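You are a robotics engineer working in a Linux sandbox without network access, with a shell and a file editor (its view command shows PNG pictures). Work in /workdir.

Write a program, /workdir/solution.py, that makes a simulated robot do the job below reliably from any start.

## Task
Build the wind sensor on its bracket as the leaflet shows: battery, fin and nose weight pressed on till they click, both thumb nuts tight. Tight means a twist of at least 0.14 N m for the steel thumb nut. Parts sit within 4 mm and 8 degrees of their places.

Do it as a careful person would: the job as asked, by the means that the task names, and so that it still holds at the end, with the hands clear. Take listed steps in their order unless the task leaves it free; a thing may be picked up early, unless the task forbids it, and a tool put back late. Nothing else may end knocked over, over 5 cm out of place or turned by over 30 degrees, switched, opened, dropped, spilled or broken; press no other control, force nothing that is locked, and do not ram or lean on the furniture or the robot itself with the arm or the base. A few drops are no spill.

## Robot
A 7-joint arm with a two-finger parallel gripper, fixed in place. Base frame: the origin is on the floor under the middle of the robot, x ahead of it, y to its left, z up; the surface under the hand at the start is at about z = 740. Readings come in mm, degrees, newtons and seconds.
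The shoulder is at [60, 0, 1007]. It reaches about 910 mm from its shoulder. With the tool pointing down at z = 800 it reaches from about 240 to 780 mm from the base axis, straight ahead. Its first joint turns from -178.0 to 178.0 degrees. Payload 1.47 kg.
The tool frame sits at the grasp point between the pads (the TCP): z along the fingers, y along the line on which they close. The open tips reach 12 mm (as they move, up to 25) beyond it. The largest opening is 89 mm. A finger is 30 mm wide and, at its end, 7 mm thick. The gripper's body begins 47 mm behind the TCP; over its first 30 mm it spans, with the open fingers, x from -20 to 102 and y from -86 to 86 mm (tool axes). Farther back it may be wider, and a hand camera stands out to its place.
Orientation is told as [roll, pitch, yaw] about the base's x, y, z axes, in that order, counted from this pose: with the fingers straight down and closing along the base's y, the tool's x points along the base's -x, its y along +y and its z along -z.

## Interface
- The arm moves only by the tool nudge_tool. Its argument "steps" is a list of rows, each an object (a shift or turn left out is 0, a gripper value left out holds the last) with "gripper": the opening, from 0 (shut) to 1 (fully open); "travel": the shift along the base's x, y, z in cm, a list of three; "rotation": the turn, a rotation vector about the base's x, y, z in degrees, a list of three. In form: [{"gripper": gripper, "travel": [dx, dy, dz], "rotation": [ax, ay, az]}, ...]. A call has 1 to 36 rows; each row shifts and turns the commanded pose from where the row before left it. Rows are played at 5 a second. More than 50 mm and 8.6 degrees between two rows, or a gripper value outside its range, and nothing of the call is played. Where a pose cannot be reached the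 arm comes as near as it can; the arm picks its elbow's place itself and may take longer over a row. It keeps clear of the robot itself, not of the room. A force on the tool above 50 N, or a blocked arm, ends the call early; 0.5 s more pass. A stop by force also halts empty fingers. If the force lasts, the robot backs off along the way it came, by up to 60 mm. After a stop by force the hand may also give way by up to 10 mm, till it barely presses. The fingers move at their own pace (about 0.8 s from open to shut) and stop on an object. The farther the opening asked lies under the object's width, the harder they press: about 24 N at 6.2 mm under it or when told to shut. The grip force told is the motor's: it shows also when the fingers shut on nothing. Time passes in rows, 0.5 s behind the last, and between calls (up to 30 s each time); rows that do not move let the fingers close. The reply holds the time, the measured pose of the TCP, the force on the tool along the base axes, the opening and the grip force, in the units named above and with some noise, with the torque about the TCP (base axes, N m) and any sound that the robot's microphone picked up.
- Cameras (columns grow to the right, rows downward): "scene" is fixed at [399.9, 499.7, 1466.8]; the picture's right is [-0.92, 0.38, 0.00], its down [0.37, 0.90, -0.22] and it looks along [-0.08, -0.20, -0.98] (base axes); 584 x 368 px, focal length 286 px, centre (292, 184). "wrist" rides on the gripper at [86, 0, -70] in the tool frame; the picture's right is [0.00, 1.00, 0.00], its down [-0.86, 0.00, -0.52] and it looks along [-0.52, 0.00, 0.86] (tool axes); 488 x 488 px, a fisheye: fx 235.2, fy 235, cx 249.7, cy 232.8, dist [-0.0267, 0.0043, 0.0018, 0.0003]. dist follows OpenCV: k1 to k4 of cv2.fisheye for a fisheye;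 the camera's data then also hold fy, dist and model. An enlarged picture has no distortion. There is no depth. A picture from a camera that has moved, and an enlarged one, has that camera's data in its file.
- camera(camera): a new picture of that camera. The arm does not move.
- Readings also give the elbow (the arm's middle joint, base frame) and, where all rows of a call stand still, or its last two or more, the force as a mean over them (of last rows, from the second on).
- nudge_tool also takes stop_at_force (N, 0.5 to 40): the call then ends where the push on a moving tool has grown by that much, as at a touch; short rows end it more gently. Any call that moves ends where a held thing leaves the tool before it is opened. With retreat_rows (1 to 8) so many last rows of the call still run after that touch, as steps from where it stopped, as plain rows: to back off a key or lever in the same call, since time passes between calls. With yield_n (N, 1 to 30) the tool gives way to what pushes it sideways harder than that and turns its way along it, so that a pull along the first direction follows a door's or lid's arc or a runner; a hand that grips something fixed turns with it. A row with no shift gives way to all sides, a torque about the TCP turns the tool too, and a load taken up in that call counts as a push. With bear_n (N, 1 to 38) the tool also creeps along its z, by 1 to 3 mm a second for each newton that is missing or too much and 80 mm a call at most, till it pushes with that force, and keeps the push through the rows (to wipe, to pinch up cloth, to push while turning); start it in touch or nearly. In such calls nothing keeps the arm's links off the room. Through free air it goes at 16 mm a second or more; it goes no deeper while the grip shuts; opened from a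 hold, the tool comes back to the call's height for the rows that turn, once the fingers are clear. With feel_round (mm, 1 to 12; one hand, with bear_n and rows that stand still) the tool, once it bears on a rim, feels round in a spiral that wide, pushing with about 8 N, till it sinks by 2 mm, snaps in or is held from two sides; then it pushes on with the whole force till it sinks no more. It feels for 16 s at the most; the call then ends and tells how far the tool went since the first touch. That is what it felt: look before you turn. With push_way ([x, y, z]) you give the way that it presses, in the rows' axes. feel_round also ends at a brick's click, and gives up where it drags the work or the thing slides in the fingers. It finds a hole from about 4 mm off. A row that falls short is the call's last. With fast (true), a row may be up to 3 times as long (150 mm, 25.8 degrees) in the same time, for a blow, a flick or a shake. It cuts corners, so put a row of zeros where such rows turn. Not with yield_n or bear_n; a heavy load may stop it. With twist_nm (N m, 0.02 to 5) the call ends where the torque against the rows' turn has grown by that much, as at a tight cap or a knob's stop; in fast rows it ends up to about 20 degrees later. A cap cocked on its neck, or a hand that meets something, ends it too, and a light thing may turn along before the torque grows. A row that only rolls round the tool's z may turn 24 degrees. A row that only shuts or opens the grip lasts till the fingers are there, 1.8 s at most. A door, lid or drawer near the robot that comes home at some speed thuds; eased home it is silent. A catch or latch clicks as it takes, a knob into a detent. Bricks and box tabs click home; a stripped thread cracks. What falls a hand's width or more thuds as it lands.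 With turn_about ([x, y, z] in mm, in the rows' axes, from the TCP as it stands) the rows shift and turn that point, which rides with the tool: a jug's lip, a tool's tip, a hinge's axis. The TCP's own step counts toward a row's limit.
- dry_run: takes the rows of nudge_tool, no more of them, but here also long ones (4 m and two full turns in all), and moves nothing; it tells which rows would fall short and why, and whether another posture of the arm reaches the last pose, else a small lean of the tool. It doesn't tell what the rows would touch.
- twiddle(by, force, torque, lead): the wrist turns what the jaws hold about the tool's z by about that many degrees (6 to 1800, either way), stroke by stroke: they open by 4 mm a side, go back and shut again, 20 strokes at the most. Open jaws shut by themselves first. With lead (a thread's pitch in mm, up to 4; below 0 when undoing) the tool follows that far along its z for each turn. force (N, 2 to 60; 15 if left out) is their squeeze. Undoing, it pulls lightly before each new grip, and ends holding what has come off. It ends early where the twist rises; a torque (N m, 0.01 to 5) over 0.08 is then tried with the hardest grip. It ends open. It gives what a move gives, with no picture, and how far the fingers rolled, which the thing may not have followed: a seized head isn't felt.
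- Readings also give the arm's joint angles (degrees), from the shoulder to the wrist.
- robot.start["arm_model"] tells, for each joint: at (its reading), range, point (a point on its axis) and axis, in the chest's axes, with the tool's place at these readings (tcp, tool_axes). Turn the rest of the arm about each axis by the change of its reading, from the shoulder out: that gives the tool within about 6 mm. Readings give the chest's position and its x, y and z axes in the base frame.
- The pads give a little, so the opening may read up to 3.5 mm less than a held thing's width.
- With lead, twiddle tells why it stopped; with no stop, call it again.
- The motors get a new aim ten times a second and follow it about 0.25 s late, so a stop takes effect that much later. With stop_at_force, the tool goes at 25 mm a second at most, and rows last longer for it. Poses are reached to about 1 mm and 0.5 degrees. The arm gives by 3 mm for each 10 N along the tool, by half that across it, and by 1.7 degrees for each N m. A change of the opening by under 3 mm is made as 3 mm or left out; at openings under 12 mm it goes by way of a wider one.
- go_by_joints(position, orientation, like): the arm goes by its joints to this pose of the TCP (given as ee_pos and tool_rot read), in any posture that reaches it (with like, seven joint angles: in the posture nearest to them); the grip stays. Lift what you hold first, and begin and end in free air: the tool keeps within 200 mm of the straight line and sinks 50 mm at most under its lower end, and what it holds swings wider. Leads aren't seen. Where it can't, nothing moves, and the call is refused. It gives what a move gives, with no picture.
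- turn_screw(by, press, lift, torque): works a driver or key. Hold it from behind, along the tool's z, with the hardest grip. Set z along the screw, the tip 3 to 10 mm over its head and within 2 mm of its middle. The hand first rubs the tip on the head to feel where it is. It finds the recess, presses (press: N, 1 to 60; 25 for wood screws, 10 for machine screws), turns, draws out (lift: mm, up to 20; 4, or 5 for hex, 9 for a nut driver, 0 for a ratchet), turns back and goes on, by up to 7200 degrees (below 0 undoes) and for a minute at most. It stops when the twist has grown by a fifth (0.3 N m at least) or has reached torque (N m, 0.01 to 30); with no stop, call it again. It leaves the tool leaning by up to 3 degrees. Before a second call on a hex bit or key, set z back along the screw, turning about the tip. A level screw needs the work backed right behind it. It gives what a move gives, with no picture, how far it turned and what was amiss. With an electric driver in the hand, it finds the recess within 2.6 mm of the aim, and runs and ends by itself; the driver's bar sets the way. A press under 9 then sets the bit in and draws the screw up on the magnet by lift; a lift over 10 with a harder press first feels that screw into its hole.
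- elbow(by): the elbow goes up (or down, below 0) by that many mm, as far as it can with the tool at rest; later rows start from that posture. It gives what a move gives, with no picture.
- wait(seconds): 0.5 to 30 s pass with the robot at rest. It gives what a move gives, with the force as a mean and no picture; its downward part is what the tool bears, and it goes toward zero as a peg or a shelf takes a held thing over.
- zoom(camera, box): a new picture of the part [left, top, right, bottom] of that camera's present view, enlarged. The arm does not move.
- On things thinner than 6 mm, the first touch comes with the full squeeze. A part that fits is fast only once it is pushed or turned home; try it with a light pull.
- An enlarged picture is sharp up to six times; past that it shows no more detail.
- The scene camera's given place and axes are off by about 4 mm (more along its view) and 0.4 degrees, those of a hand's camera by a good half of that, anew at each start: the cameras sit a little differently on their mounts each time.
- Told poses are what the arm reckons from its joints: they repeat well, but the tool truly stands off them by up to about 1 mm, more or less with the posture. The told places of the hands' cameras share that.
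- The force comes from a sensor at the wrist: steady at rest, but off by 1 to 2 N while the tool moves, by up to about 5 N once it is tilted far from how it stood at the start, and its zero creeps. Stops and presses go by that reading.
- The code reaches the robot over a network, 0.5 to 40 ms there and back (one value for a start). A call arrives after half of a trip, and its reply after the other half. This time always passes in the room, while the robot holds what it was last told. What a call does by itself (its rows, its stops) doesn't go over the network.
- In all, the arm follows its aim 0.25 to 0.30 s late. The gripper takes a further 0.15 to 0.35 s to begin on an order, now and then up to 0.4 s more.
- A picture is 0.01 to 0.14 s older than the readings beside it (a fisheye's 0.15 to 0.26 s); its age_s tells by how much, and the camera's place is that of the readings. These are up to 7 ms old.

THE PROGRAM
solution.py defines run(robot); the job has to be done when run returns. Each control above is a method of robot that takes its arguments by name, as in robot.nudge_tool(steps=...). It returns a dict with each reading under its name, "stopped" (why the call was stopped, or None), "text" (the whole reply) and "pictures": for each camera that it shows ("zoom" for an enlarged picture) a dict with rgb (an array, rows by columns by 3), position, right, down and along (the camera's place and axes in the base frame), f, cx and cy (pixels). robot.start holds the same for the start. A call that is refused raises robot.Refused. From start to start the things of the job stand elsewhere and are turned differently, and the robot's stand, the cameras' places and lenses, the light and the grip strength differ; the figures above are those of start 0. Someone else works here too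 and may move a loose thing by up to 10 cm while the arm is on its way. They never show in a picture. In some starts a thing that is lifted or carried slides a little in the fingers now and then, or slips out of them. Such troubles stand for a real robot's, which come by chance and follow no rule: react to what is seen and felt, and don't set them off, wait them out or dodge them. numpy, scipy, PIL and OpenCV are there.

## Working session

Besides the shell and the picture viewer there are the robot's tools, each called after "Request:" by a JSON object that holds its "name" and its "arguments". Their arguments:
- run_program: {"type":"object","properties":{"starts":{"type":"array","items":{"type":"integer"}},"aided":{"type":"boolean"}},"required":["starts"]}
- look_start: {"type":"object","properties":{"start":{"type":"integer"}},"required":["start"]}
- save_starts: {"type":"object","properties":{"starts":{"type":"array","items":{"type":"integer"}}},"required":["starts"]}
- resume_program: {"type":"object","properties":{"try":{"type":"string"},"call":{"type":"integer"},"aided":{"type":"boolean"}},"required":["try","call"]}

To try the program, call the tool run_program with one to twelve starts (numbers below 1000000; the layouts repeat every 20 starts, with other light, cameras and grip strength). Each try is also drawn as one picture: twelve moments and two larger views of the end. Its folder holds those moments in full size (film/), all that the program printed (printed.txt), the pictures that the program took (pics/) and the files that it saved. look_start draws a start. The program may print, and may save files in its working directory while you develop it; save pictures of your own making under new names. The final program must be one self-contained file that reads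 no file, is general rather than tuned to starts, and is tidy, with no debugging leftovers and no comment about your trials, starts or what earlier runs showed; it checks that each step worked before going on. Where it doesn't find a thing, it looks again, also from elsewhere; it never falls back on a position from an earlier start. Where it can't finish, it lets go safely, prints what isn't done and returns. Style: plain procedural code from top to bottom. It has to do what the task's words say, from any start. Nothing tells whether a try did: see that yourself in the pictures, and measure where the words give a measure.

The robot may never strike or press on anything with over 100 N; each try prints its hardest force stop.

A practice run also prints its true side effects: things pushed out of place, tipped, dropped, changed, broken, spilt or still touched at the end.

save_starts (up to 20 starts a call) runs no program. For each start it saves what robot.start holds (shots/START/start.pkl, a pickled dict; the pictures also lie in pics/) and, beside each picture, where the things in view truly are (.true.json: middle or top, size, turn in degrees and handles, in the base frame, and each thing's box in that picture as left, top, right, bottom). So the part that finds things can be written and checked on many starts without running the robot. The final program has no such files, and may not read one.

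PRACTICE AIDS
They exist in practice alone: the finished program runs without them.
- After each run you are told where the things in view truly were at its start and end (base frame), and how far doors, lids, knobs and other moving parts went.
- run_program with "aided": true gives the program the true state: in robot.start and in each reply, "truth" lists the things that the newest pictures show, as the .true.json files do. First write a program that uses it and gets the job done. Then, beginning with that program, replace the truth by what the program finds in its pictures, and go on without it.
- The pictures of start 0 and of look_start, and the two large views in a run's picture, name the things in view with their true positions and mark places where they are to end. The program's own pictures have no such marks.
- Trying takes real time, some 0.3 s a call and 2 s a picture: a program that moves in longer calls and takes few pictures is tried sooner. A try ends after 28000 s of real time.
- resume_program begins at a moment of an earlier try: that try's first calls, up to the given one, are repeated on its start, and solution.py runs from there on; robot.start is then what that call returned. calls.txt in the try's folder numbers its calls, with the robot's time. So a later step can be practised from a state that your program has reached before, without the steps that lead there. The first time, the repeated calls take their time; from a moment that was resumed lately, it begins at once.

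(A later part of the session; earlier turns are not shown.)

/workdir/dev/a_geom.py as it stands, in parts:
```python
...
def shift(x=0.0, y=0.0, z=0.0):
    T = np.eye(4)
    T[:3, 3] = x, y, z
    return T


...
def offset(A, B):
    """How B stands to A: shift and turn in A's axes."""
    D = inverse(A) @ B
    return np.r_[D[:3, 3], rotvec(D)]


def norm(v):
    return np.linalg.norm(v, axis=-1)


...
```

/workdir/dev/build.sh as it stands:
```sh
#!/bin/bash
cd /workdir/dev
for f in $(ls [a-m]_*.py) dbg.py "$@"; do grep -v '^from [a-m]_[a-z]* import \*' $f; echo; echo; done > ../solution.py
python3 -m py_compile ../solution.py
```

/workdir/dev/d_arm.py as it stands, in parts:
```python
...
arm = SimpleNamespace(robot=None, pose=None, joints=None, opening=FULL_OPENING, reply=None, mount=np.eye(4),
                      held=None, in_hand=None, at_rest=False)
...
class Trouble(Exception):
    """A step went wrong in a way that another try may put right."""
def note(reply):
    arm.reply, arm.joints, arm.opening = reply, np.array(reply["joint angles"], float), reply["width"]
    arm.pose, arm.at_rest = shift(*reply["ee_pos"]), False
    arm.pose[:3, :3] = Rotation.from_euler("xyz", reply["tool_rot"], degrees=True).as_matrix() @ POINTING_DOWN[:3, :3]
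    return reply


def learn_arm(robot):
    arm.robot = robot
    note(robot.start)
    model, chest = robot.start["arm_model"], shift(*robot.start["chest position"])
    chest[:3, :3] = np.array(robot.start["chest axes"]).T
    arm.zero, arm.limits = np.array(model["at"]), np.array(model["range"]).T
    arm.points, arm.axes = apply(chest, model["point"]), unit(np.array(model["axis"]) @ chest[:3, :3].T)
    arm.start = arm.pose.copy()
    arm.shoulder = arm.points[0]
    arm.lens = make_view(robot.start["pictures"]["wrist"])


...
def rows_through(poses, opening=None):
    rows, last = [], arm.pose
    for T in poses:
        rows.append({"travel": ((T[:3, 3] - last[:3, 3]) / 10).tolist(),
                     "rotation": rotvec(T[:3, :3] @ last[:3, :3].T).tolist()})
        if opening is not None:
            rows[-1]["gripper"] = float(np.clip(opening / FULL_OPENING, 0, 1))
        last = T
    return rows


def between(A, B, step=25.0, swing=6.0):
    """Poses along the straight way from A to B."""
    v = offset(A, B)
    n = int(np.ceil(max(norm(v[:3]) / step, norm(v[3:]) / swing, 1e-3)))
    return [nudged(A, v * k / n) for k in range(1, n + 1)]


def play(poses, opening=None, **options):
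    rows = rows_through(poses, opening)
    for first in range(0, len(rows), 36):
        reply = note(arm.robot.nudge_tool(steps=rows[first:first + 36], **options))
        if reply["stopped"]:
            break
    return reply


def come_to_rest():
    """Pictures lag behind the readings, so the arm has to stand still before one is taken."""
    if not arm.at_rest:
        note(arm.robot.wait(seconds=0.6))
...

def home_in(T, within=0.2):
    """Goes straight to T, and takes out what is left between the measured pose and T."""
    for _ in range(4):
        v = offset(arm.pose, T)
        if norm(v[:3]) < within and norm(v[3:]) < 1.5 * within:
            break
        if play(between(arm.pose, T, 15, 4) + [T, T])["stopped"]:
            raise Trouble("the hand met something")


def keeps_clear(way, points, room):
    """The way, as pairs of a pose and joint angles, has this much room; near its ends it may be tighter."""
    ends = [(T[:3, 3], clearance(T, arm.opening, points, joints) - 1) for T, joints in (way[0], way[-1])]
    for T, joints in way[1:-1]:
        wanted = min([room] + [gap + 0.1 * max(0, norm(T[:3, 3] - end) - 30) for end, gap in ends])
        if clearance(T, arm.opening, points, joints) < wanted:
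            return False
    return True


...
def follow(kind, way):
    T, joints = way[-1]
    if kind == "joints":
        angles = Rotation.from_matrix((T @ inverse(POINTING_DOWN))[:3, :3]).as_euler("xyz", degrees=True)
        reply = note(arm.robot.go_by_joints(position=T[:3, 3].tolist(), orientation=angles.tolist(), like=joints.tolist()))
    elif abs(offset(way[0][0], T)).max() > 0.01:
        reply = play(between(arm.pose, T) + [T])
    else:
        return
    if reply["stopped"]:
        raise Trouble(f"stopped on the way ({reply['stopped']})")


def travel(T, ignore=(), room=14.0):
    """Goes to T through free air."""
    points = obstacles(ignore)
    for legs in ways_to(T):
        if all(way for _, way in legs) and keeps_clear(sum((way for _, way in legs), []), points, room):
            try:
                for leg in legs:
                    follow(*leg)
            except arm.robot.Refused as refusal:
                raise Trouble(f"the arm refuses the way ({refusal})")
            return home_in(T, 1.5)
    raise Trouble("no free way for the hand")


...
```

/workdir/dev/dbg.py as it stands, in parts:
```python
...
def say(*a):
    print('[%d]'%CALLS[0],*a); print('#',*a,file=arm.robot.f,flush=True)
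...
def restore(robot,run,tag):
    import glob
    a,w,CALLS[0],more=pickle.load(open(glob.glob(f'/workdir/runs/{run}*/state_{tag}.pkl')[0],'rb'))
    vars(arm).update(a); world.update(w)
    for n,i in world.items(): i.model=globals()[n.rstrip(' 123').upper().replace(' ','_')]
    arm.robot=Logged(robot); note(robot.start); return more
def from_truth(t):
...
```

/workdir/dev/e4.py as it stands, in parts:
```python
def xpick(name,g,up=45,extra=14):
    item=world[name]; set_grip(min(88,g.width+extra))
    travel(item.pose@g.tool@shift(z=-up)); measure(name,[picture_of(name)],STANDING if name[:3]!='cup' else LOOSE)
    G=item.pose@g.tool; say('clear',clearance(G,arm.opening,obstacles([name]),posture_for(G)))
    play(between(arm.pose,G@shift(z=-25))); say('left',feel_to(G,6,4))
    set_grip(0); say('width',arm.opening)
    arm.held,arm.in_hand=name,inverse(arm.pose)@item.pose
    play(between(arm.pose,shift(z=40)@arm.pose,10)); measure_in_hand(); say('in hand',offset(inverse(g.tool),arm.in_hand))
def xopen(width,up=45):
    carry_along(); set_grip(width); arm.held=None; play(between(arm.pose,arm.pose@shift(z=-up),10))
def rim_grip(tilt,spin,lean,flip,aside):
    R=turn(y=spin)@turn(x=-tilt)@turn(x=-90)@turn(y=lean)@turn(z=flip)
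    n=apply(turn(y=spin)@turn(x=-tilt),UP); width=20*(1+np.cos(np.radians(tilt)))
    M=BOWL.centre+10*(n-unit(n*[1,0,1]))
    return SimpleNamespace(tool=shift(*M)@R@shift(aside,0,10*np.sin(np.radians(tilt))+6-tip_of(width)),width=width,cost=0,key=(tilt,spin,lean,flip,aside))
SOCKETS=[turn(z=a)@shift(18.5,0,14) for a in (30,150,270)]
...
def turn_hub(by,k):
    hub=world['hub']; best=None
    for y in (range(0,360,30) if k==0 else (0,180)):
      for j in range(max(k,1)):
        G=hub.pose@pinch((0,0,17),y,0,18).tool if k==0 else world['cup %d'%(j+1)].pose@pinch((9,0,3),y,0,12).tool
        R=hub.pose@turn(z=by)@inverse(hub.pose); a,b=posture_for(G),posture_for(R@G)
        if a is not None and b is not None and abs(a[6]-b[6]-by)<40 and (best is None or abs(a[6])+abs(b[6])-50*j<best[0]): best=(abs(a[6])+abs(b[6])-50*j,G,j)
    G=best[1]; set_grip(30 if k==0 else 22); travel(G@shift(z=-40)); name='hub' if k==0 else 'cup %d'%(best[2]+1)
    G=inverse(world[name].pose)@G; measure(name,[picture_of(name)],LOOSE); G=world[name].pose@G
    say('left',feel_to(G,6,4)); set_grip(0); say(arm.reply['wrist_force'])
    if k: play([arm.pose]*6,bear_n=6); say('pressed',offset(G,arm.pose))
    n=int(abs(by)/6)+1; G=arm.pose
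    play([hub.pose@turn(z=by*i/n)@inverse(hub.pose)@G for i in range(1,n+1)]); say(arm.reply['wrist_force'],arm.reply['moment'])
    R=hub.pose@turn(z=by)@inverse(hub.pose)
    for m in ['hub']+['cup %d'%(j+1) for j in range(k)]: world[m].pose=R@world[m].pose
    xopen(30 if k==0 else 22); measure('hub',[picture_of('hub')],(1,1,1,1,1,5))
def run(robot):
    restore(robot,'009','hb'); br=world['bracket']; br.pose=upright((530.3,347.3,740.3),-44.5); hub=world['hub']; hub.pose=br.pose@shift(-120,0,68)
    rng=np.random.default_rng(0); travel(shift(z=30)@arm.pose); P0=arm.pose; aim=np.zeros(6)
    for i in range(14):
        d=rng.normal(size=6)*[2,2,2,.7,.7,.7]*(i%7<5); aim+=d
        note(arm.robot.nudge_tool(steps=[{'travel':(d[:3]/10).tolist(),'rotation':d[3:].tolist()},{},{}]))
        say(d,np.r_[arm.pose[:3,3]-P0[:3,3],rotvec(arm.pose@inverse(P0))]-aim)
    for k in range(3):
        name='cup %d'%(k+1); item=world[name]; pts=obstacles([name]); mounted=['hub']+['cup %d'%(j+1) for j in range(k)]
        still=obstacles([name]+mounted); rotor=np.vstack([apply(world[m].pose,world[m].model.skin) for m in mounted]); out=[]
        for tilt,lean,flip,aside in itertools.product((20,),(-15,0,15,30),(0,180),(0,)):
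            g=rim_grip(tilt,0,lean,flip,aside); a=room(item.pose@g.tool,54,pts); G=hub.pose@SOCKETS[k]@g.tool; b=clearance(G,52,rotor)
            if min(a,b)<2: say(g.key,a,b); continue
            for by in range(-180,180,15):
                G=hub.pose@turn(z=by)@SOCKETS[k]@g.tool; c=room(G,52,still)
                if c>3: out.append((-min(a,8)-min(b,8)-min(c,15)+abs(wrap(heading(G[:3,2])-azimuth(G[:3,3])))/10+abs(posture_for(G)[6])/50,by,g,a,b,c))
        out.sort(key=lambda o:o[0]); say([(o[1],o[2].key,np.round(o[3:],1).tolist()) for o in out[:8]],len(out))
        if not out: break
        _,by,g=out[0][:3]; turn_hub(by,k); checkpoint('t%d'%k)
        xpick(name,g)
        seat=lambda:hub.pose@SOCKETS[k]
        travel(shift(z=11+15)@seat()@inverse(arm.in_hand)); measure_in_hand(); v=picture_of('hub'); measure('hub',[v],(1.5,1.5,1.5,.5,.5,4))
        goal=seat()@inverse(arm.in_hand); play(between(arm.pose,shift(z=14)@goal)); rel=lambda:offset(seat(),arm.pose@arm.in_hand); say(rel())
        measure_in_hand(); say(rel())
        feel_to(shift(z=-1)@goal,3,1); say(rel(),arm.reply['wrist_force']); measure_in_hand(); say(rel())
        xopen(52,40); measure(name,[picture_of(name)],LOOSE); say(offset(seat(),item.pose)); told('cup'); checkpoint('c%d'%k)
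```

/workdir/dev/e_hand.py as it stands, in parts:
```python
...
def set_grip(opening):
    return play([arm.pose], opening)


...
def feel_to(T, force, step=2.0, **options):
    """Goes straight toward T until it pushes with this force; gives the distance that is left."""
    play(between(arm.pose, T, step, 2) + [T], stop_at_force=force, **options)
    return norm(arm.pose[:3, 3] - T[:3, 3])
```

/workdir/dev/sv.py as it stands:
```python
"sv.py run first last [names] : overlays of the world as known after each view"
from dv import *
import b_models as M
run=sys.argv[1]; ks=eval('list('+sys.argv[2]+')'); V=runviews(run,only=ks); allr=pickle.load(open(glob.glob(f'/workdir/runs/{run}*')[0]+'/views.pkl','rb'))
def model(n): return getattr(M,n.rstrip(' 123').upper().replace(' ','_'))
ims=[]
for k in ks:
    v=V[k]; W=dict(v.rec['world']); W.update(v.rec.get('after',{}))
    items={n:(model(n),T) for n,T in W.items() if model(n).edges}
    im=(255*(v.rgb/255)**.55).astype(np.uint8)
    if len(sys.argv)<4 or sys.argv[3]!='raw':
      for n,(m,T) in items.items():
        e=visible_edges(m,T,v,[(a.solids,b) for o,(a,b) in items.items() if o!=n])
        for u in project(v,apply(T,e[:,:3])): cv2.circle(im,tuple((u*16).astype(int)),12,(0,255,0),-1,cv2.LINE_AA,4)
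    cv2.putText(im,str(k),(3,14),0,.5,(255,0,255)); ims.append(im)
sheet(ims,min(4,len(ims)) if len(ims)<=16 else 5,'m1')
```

Request:
{"name": "resume_program", "arguments": {"try": "009_start0", "call": 158, "aided": true}}

```text
start 0: the program ran to its end; ended at 213 s after 15 calls; force stops 0; side effects: none; picture: runs/010_start0/film.png
truly, at the start (base frame, mm): bearing middle [510.0, 454.0, 751.0], turned 117.0 degrees; bearing middle [226.0, 513.0, 751.0], turned 125.0 degrees; rotor hub middle [455.0, 277.0, 754.0], turned -60.0 degrees; wind cup middle [151.0, 577.0, 748.0], turned 162.0 degrees; wind cup middle [407.0, 495.0, 748.0], turned 66.0 degrees; wind cup middle [621.0, 453.0, 748.0], turned -95.0 degrees; vane arm middle [658.0, 277.0, 754.0], turned -69.0 degrees; tail fin middle [776.0, 158.0, 787.0], turned -53.0 degrees; nose weight middle [857.0, 192.0, 751.0], turned 146.0 degrees; sensor battery middle [540.0, 229.0, 756.0], turned 139.0 degrees; steel thumb nut middle [287.0, 284.0, 748.0], turned -112.0 degrees; steel thumb nut middle [340.0, 366.0, 748.0], turned 37.0 degrees; cup stand middle [289.0, 571.0, 752.0], turned -45.0 degrees
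truly, at the end (base frame, mm): bearing middle [616.0, 262.0, 831.0], turned 86.0 degrees; rotor hub middle [446.0, 431.0, 822.0], turned -45.0 degrees; wind cup middle [151.0, 577.0, 748.0], turned 162.0 degrees; wind cup middle [407.0, 495.0, 748.0], turned 66.0 degrees; wind cup middle [621.0, 453.0, 748.0], turned -95.0 degrees; vane arm middle [658.0, 277.0, 754.0], turned -69.0 degrees; tail fin middle [776.0, 158.0, 787.0], turned -53.0 degrees; nose weight middle [857.0, 192.0, 751.0], turned 146.0 degrees; sensor battery middle [530.0, 347.0, 798.0], turned -45.0 degrees; steel thumb nut middle [287.0, 284.0, 748.0], turned -112.0 degrees; steel thumb nut middle [340.0, 366.0, 748.0], turned 37.0 degrees; cup stand middle [289.0, 571.0, 752.0], turned -45.0 degrees; leaflet middle [709.0, 602.0, 873.0], turned -40.0 degrees
[160] [ 0.25 -0.26  1.28  0.07 -0.37  0.25] [ 0.75 -0.14 -0.48 -0.07  0.37 -0.25]
[161] [ 2.61  1.89 -1.41 -0.89 -0.44  0.03] [ 0.24 -0.23  0.03 -0.03  0.1  -0.26]
[162] [-4.65 -0.44 -2.49 -0.51 -0.38 -0.22] [-0.01  0.11 -0.68 -0.01 -0.02 -0.12]
[163] [ 0.82  2.09 -0.26  0.96 -0.47  0.25] [-0.13 -0.58 -0.22 -0.04  0.1  -0.39]
[164] [ 1.81  0.19 -1.49 -0.65 -0.32  0.15] [ 0.26 -0.37 -0.74 -0.02  0.06 -0.03]
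[165] [-0. -0. -0.  0.  0.  0.] [ 0.16 -0.27 -0.64 -0.02  0.06 -0.03]
[166] [-0. -0.  0.  0. -0.  0.] [ 0.16 -0.37 -0.74 -0.02  0.06 -0.03]
[167] [ 2.69  1.56  0.53 -0.22  1.02  1.37] [ 0.27 -0.23 -0.07 -0.02 -0.06 -0.1 ]
[168] [ 3.6   2.63  0.71 -0.85 -0.    0.46] [ 0.37 -0.46 -0.38 -0.03  0.34 -0.04]
[169] [-2.58  0.79  0.86  0.49 -0.83 -0.46] [-0.06 -0.15 -0.64 -0.14  0.27 -0.18]
[170] [-0.87 -2.34  3.48 -0.35  0.23 -0.18] [ 0.11 -0.11 -0.72  0.21  0.04 -0.  ]
[171] [ 3.17  2.64  1.27 -1.54  0.04  0.48] [-0.35 -0.35 -0.99 -0.02  0.17 -0.41]
[172] [ 0. -0.  0. -0. -0.  0.] [-0.35 -0.35 -0.99 -0.02  0.17 -0.41]
[173] [ 0.  0.  0. -0. -0. -0.] [-0.35 -0.35 -0.99 -0.02  0.17 -0.41]
[173] (20, 0, -15, 0, 0) -8.077871009136402 26.907638496944003
[173] (20, 0, -15, 180, 0) -8.077871009136402 26.907638496944106
[173] (20, 0, 0, 0, 0) -13.091079739707425 28.31882190611179
[173] (20, 0, 0, 180, 0) -13.091079739707425 28.318821906111815
[173] (20, 0, 15, 0, 0) -21.830856653216983 27.328868447053352
[173] (20, 0, 15, 180, 0) -21.830856653216983 27.328868447053388
[173] (20, 0, 30, 0, 0) -28.021541409116026 18.71921009142242
[173] (20, 0, 30, 180, 0) -28.021541409116026 18.71921009142226
[173] [] 0
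```

```bash
cd /workdir/dev
python3 - <<'E'
s=open('d_arm.py').read()
s=s.replace("rows, last = [], arm.pose","rows, last = [], arm.aim")
s=s.replace("""        if reply["stopped"]:
            break
    return reply
""","""        if reply["stopped"]:
            break
    arm.aim = poses[-1]
    lag = offset(arm.aim, arm.pose)
    if reply["stopped"] or "bear_n" in options or "yield_n" in options or norm(lag[:3]) > 4 or norm(lag[3:]) > 2:
        arm.aim = arm.pose
    return reply
""")
a=s.index('def home_in'); b=s.index('def keeps_clear')
s=s[:a]+'''def go_straight(T, step=25.0):
    if play(between(arm.aim, T, step))["stopped"]:
        raise Trouble("the hand met something")


'''+s[b:]
s=s.replace("""like=joints.tolist()))
""","""like=joints.tolist()))
        arm.aim = arm.pose if reply["stopped"] else T
""")
s=s.replace("reply = play(between(arm.pose, T) + [T])","reply = play(between(arm.aim, T))")
s=s.replace("            return home_in(T, 1.5)\n","""            if norm(arm.pose[:3, 3] - T[:3, 3]) > 5:
                raise Trouble("the arm falls short")
            return
""")
s=s.replace("    arm.start = arm.pose.copy()","    arm.start = arm.aim = arm.pose")
open('d_arm.py','w').write(s)
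s=open('e_hand.py').read()
s=s.replace("play([arm.pose], opening)","play([arm.aim], opening)").replace("between(arm.pose, T, step, 2) + [T]","between(arm.aim, T, step, 2)")
open('e_hand.py','w').write(s)
s=open('dbg.py').read()
s=s.replace("note(robot.start); return more","note(robot.start); arm.aim=a.get('aim',arm.pose); return more")
open('dbg.py','w').write(s)
s=open('e4.py').read()
s=s.replace("between(arm.pose,","between(arm.aim,").replace("[arm.pose]*","[arm.aim]*").replace("arm.pose@shift(z=-up)","arm.aim@shift(z=-up)").replace("shift(z=40)@arm.pose","shift(z=40)@arm.aim").replace("G=arm.pose\n","G=arm.aim\n")
a=s.index("    rng="); b=s.index("    for k in range(3):\n        name")
s=s[:a]+s[b:]
s=s.replace("+6-tip_of","+4-tip_of").replace("for tilt,lean,flip,aside in itertools.product((20,),(-15,0,15,30),(0,180),(0,)):","for tilt,spin,lean,flip,aside in itertools.product((0,10),(-15,0,15),(-30,-15,0,15),(0,180),(0,)):").replace("rim_grip(tilt,0,","rim_grip(tilt,spin,").replace("@g.tool,54,pts","@g.tool,52,pts").replace("xpick(name,g)\n","xpick(name,g,extra=12)\n").replace("say(g.key,a,b); continue","continue")
s=s.replace("-min(a,8)-min(b,8)-min(c,15)","-min(a,8)-min(b,8)-min(c,15)+abs(spin)/10")
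open('e4.py','w').write(s)
E
./build.sh e4.py
```

```text
(no output)
```

Request:
{"name": "resume_program", "arguments": {"try": "009_start0", "call": 158, "aided": true}}

```text
start 0: the program crashed; ended at 287 s after 61 calls; force stops 0; side effects: wind cup is still touched; picture: runs/011_start0/film.png
truly, at the start (base frame, mm): bearing middle [510.0, 454.0, 751.0], turned 117.0 degrees; bearing middle [226.0, 513.0, 751.0], turned 125.0 degrees; rotor hub middle [455.0, 277.0, 754.0], turned -60.0 degrees; wind cup middle [151.0, 577.0, 748.0], turned 162.0 degrees; wind cup middle [407.0, 495.0, 748.0], turned 66.0 degrees; wind cup middle [621.0, 453.0, 748.0], turned -95.0 degrees; vane arm middle [658.0, 277.0, 754.0], turned -69.0 degrees; tail fin middle [776.0, 158.0, 787.0], turned -53.0 degrees; nose weight middle [857.0, 192.0, 751.0], turned 146.0 degrees; sensor battery middle [540.0, 229.0, 756.0], turned 139.0 degrees; steel thumb nut middle [287.0, 284.0, 748.0], turned -112.0 degrees; steel thumb nut middle [340.0, 366.0, 748.0], turned 37.0 degrees; cup stand middle [289.0, 571.0, 752.0], turned -45.0 degrees
truly, at the end (base frame, mm): bearing middle [616.0, 262.0, 831.0], turned 86.0 degrees; rotor hub middle [446.0, 432.0, 822.0], turned 164.0 degrees; wind cup middle [512.0, 424.0, 748.0], turned -18.0 degrees; wind cup middle [407.0, 495.0, 788.0], turned 66.0 degrees; wind cup middle [621.0, 453.0, 748.0], turned -95.0 degrees; vane arm middle [658.0, 277.0, 754.0], turned -69.0 degrees; tail fin middle [776.0, 158.0, 787.0], turned -53.0 degrees; nose weight middle [857.0, 192.0, 751.0], turned 146.0 degrees; sensor battery middle [530.0, 347.0, 798.0], turned -45.0 degrees; steel thumb nut middle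 [287.0, 284.0, 748.0], turned -112.0 degrees; steel thumb nut middle [340.0, 366.0, 748.0], turned 37.0 degrees; cup stand middle [289.0, 571.0, 752.0], turned -45.0 degrees; leaflet middle [709.0, 602.0, 873.0], turned -40.0 degrees
0.01  0.28] support 0.88
[184] measure hub [5] [ 1.09 -0.31 -0.62  0.24 -0.65 -0.19] support 0.91
[185] [-0.38  0.54 14.44  0.11 -0.03 -0.14]
[187] measure cup 1 [6] [ 0.02  0.05 -0.09 -0.3  -0.1  -0.14] support 0.87
[187] [-0.27  0.54 14.65 -0.19 -0.13 -0.28]
[188] [-0.04  1.29  7.42 -0.19 -0.03 -0.28] [-1.7, 0.8, 0.7]
[190] measure cup 1 [7] [ 0.02  0.08  0.05  0.08  0.07 -0.06] support 0.84
[190] [ 0.4   0.67  7.5  -0.11 -0.06 -0.33]
[194] measure cup 1 [8] [-2.04  0.96 -2.13 -0.98 -2.49  1.91] support 0.29
[194] [-1.63  1.64  5.37 -1.1  -2.54  1.58]
[195] truth wind cup [-66.81  41.88   7.7 ] yaw 26.5 tilt 90 [730.0, 767.0]
[195] truth wind cup [-191.47   18.92    7.7 ] yaw 110.5 tilt 90 [730.0, 767.0]
[195] truth wind cup [ -9.39 138.96   7.7 ] yaw -50.5 tilt 90 [730.0, 767.0]
[195] truth cup stand [-328.9    -9.58   11.7 ] yaw -0.5 tilt 0 [740.0, 763.0]
[195] checkpoint c0
[195] [(-135, (0, 0, -15, 0, 0), [12.5, 28.1, 15.6]), (-150, (0, 0, -30, 0, 0), [10.4, 29.5, 18.3]), (-120, (0, 0, -30, 0, 0), [10.4, 29.5, 14.6]), (-135, (0, -15, -15, 180, 0), [9.7, 30.0, 22.9]), (-135, (10, 0, -15, 0, 0), [6.3, 27.8, 27.5]), (-135, (0, -15, -15, 0, 0), [9.7, 30.0, 22.9]), (-150, (10, 0, -30, 0, 0), [6.0, 28.7, 30.0]), (-120, (10, 0, -30, 0, 0), [6.0, 28.7, 15.5])] 127
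[200] measure cup 1 [9] [-0.22 -1.19 -0.12  0.66 -0.12  7.42] support 0.31
[201] left 1.1336042455881739
[202] [-0.1, 0.3, 0.2]
[203] pressed [ 0.71  1.12  9.38  0.01  0.12 -0.19]
[204] [-1.0, -1.9, 8.3] [-0.13, -0.1, -0.04]
[208] measure hub [10] [ 0.5  -1.19  0.45  0.88 -0.54 -0.48] support 0.70
[208] checkpoint t1
[213] measure cup 2 [11] [ 0.39  0.5   1.03  0.07  0.27 -1.49] support 0.91
[213] clear 10.316421397850341
[215] left 0.6208203464253017
[216] width 38.1
[219] measure cup 2 [12] [-3.68  1.12  0.18  0.8  -0.09  1.01] support 0.86
[219] in hand [-3.17  1.37  0.21  0.99  0.11  1.11]
Traceback (most recent call last):
  File "solution.py", line 869, in run
    travel(shift(z=11+15)@seat()@inverse(arm.in_hand)); measure_in_hand(); v=picture_of('hub'); measure('hub',[v],(1.5,1.5,1.5,.5,.5,4))
    ~~~~~~^^^^^^^^^^^^^^^^^^^^^^^^^^^^^^^^^^^^^^^^^^^^
  File "solution.py", line 669, in travel
    raise Trouble("no free way for the hand")
<run_path>.Trouble: no free way for the hand
```

```bash
cd /workdir/dev; head -14 ../runs/011*/printed.txt | cut -c1-500; grep -v '^#' ../runs/011*/log.txt | sed -n '14,38p' | cut -c1-290; python3 sv.py 011 'range(0,12)'
```

```text
[158] [(-45, (10, 0, 0, 180, 0), [17.5, 28.2, 15.8]), (-45, (0, 0, 0, 180, 0), [30.0, 28.1, 15.3]), (-60, (10, 0, -15, 180, 0), [22.2, 27.8, 27.7]), (-45, (0, 0, 0, 0, 0), [30.0, 28.1, 15.3]), (-60, (0, 0, -15, 180, 0), [30.0, 28.1, 19.4]), (-60, (10, 0, -15, 0, 0), [22.2, 27.8, 27.7]), (-45, (10, 0, 0, 0, 0), [17.5, 28.2, 15.8]), (-60, (0, 0, -15, 0, 0), [30.0, 28.1, 19.4])] 302
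[162] measure hub [0] [-0.09  1.59  1.19  0.93  0.6  -0.15] support 0.91
[163] left 0.33373494021168
[164] [-0.5, 0.3, 0.4]
[165] [-0.2, 0.5, 0.2] [-0.07, -0.07, 0.0]
[169] measure hub [1] [-0.14 -0.17 -0.11  0.56 -0.11 -0.12] support 0.90
[169] checkpoint t0
[173] measure cup 1 [2] [ 1.4   1.24 -1.03 -0.76 -0.52 -1.18] support 0.92
[173] clear 15.27572009161429
[175] left 0.5413579982302389
[176] width 37.3
[179] measure cup 1 [3] [ 0.33  0.55  0.09  1.47  0.47 -0.42] support 0.84
[179] in hand [ 0.25  0.59  0.06  1.34  0.34 -0.6 ]
[183] measure cup 1 [4] [-0.09 -0.31  0.04 -0.07  0.01  0.28] support 0.88
172 wait {'seconds': 0.6} t 221.0 real 23 [142.1, 568.4, 820.1] [-10.1, -10.6, 161.8] [0.1, 0.8, 0.1] [-0.11, 0.0, 0.02] 52.1 0.1 [79.8, 24.2, 0.1, 114.4, 17.3, 30.9, 85.0] {'mean force': [0.06, 0.83, 0.08]} 
173 zoom {'camera': 'wrist', 'box': [183, 141, 314, 272]} t None real 24 2 {} 
174 nudge_tool {'steps': (1, [-2.77, 4.52, -19.7], [1.11, 0.86, 0.37])} t 221.8 real 24 [138.9, 572.7, 800.2] [-10.7, -11.5, 162.5] [0.2, 1.0, 0.3] [-0.13, 0.01, 0.02] 52.1 0.1 [78.6, 26.9, 1.9, 114.4, 19.4, 27.8, 82.5] {} 
175 nudge_tool {'steps': (7, [-3.32, 5.99, -24.04], [-0.0, 0.0, 0.0]), 'stop_at_force': 6} t 223.8 real 25 [136.0, 579.5, 776.1] [-10.8, -11.5, 162.4] [0.3, 0.9, 0.2] [-0.13, 0.03, 0.02] 52.1 0.1 [78.7, 30.8, 2.5, 112.9, 20.0, 25.2, 82.1] {} 
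176 nudge_tool {'steps': (1, [0.0, 0.0, 0.0], [0.0, 0.0, 0.0])} t 225.7 real 27 [135.7, 579.2, 775.9] [-10.7, -11.5, 162.4] [0.3, 0.6, 0.0] [-0.08, 0.02, 0.03] 37.3 23.2 [78.7, 30.8, 2.5, 113.0, 19.9, 25.2, 82.2] {'mean force': [0.2, 0.79, 0.27]} 
177 nudge_tool {'steps': (4, [0.0, -0.0, 40.0], [0.0, 0.0, 0.0])} t 227.0 real 28 [135.8, 579.0, 816.4] [-10.8, -11.5, 162.5] [0.2, 0.8, 0.0] [-0.12, 0.01, 0.02] 37.3 23.5 [79.3, 25.8, 1.4, 112.9, 18.2, 30.1, 84.2] {} 
178 wait {'seconds': 0.6} t 228.2 real 29 [135.8, 579.1, 816.1] [-10.7, -11.5, 162.4] [0.4, 0.8, 0.0] [-0.12, 0.05, 0.03] 37.3 23.2 [79.3, 25.8, 1.4, 112.9, 18.3, 30.1, 84.2] {'mean force': [0.35, 0.92, 0.11]} 
179 zoom {'camera': 'wrist', 'box': [161, 156, 330, 326]} t None real 30 3 {} 
180 go_by_joints {'position': [265.74, 422.45, 979.56], 'orientation': [-0.03, 0.0, 160.03], 'like': [64.04, -0.4, -0.0, 115.3, -0.02, 65.08, 84.04]} t 230.9 real 33 [265.9, 422.6, 979.2] [-0.1, 0.1, 160.2] [-0.1, 0.2, 0.3] [-0.03, -0.02, 0.01] 37.3 23.8 [64.7, -0.4, -0.6, 115.4, -0.1, 64.
181 go_by_joints {'position': [463.94, 361.75, 859.11], 'orientation': [79.84, 0.11, -59.2], 'like': [48.79, 15.86, -0.51, 144.75, -160.36, 61.43, 83.77]} t 236.0 real 38 [464.5, 361.6, 859.6] [80.0, 0.1, -59.3] [-2.1, 0.8, -0.2] [0.0, -0.08, -0.26] 37.3 23.8 [47.5, 15.9, 0.8, 144.8, -160.
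182 wait {'seconds': 0.6} t 237.1 real 39 [464.4, 361.6, 859.5] [80.0, 0.1, -59.3] [-2.0, 0.9, -0.2] [-0.01, -0.07, -0.27] 37.3 23.7 [47.5, 15.9, 0.8, 144.8, -160.4, 61.7, 83.4] {'mean force': [-2.06, 0.79, -0.26]} 
183 zoom {'camera': 'wrist', 'box': [161, 157, 330, 326]} t None real 40 4 {} 
184 zoom {'camera': 'wrist', 'box': [77, 66, 236, 225]} t None real 42 5 {} 
185 nudge_tool {'steps': (1, [-0.61, -0.84, -11.74], [-0.61, -0.3, -0.46])} t 238.0 real 42 [463.2, 361.4, 847.8] [79.9, -0.6, -59.8] [-2.0, 1.1, -0.2] [-0.01, -0.07, -0.29] 37.3 23.1 [47.8, 18.1, 1.1, 144.5, -159.3, 63.6, 82.9] {} 
186 wait {'seconds': 0.6} t 239.1 real 43 [463.2, 361.3, 848.1] [79.9, -0.6, -59.8] [-2.1, 0.9, -0.2] [-0.01, -0.07, -0.26] 37.3 23.5 [47.8, 18.0, 1.0, 144.6, -159.4, 63.5, 82.9] {'mean force': [-2.09, 0.92, -0.17]} 
187 zoom {'camera': 'wrist', 'box': [161, 157, 330, 326]} t None real 44 6 {} 
188 nudge_tool {'steps': (15, [0.0, 0.0, -15.0], [0.0, 0.0, 0.0]), 'stop_at_force': 3} t 241.7 real 48 [464.1, 361.5, 840.8] [79.9, -0.5, -59.8] [-1.7, 0.8, 0.7] [0.05, -0.07, -0.31] 37.3 22.9 [47.7, 19.5, 1.1, 144.2, -159.5, 64.6, 83.4] {'stopped': 'stopped in row 10: the force on the too
189 wait {'seconds': 0.6} t 242.8 real 49 [463.7, 360.8, 840.9] [79.9, -0.6, -59.8] [-2.0, 0.9, 0.2] [0.03, -0.07, -0.27] 37.3 23.9 [47.7, 19.4, 1.1, 144.3, -159.6, 64.6, 83.4] {'mean force': [-1.79, 0.92, 0.53]} 
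190 zoom {'camera': 'wrist', 'box': [161, 157, 330, 326]} t None real 50 7 {} 
191 nudge_tool {'steps': (1, [0.0, 0.0, 0.0], [0.0, 0.0, 0.0])} t 244.1 real 52 [463.7, 360.8, 840.9] [79.9, -0.6, -59.8] [-2.0, 0.8, -0.2] [0.01, -0.08, -0.26] 52.1 0.1 [47.7, 19.4, 1.1, 144.3, -159.6, 64.6, 83.3] {'mean force': [-2.03, 0.9, -0.09]} 
192 nudge_tool {'steps': (4, [-34.07, -19.76, 7.01], [0.0, 0.0, 0.0])} t 245.4 real 53 [430.0, 341.4, 848.2] [79.9, -0.6, -59.7] [-2.3, 0.9, -0.2] [0.0, -0.1, -0.28] 52.1 0.1 [48.7, 13.8, 2.6, 151.9, -157.2, 66.8, 83.3] {} 
193 wait {'seconds': 0.6} t 246.5 real 53 [430.0, 341.4, 847.9] [79.9, -0.6, -59.8] [-2.1, 0.8, -0.2] [0.0, -0.1, -0.25] 52.1 0.0 [48.7, 13.9, 2.6, 151.9, -157.2, 66.9, 83.3] {'mean force': [-2.08, 0.83, -0.26]} 
194 zoom {'camera': 'wrist', 'box': [180, 143, 316, 279]} t None real 54 8 {} 
195 camera {'camera': 'scene'} t None real 55 None None None None None None None {'taken': ''} 
196 nudge_tool {'steps': (1, [0.0, 0.0, 0.0], [0.0, 0.0, 0.0])} t 251.2 real 60 [430.0, 341.4, 848.0] [79.9, -0.6, -59.8] [-2.0, 0.8, -0.2] [0.0, -0.09, -0.24] 21.9 0.1 [48.7, 13.9, 2.6, 151.9, -157.2, 66.9, 83.3] {'mean force': [-2.1, 0.85, -0.28]} 
```

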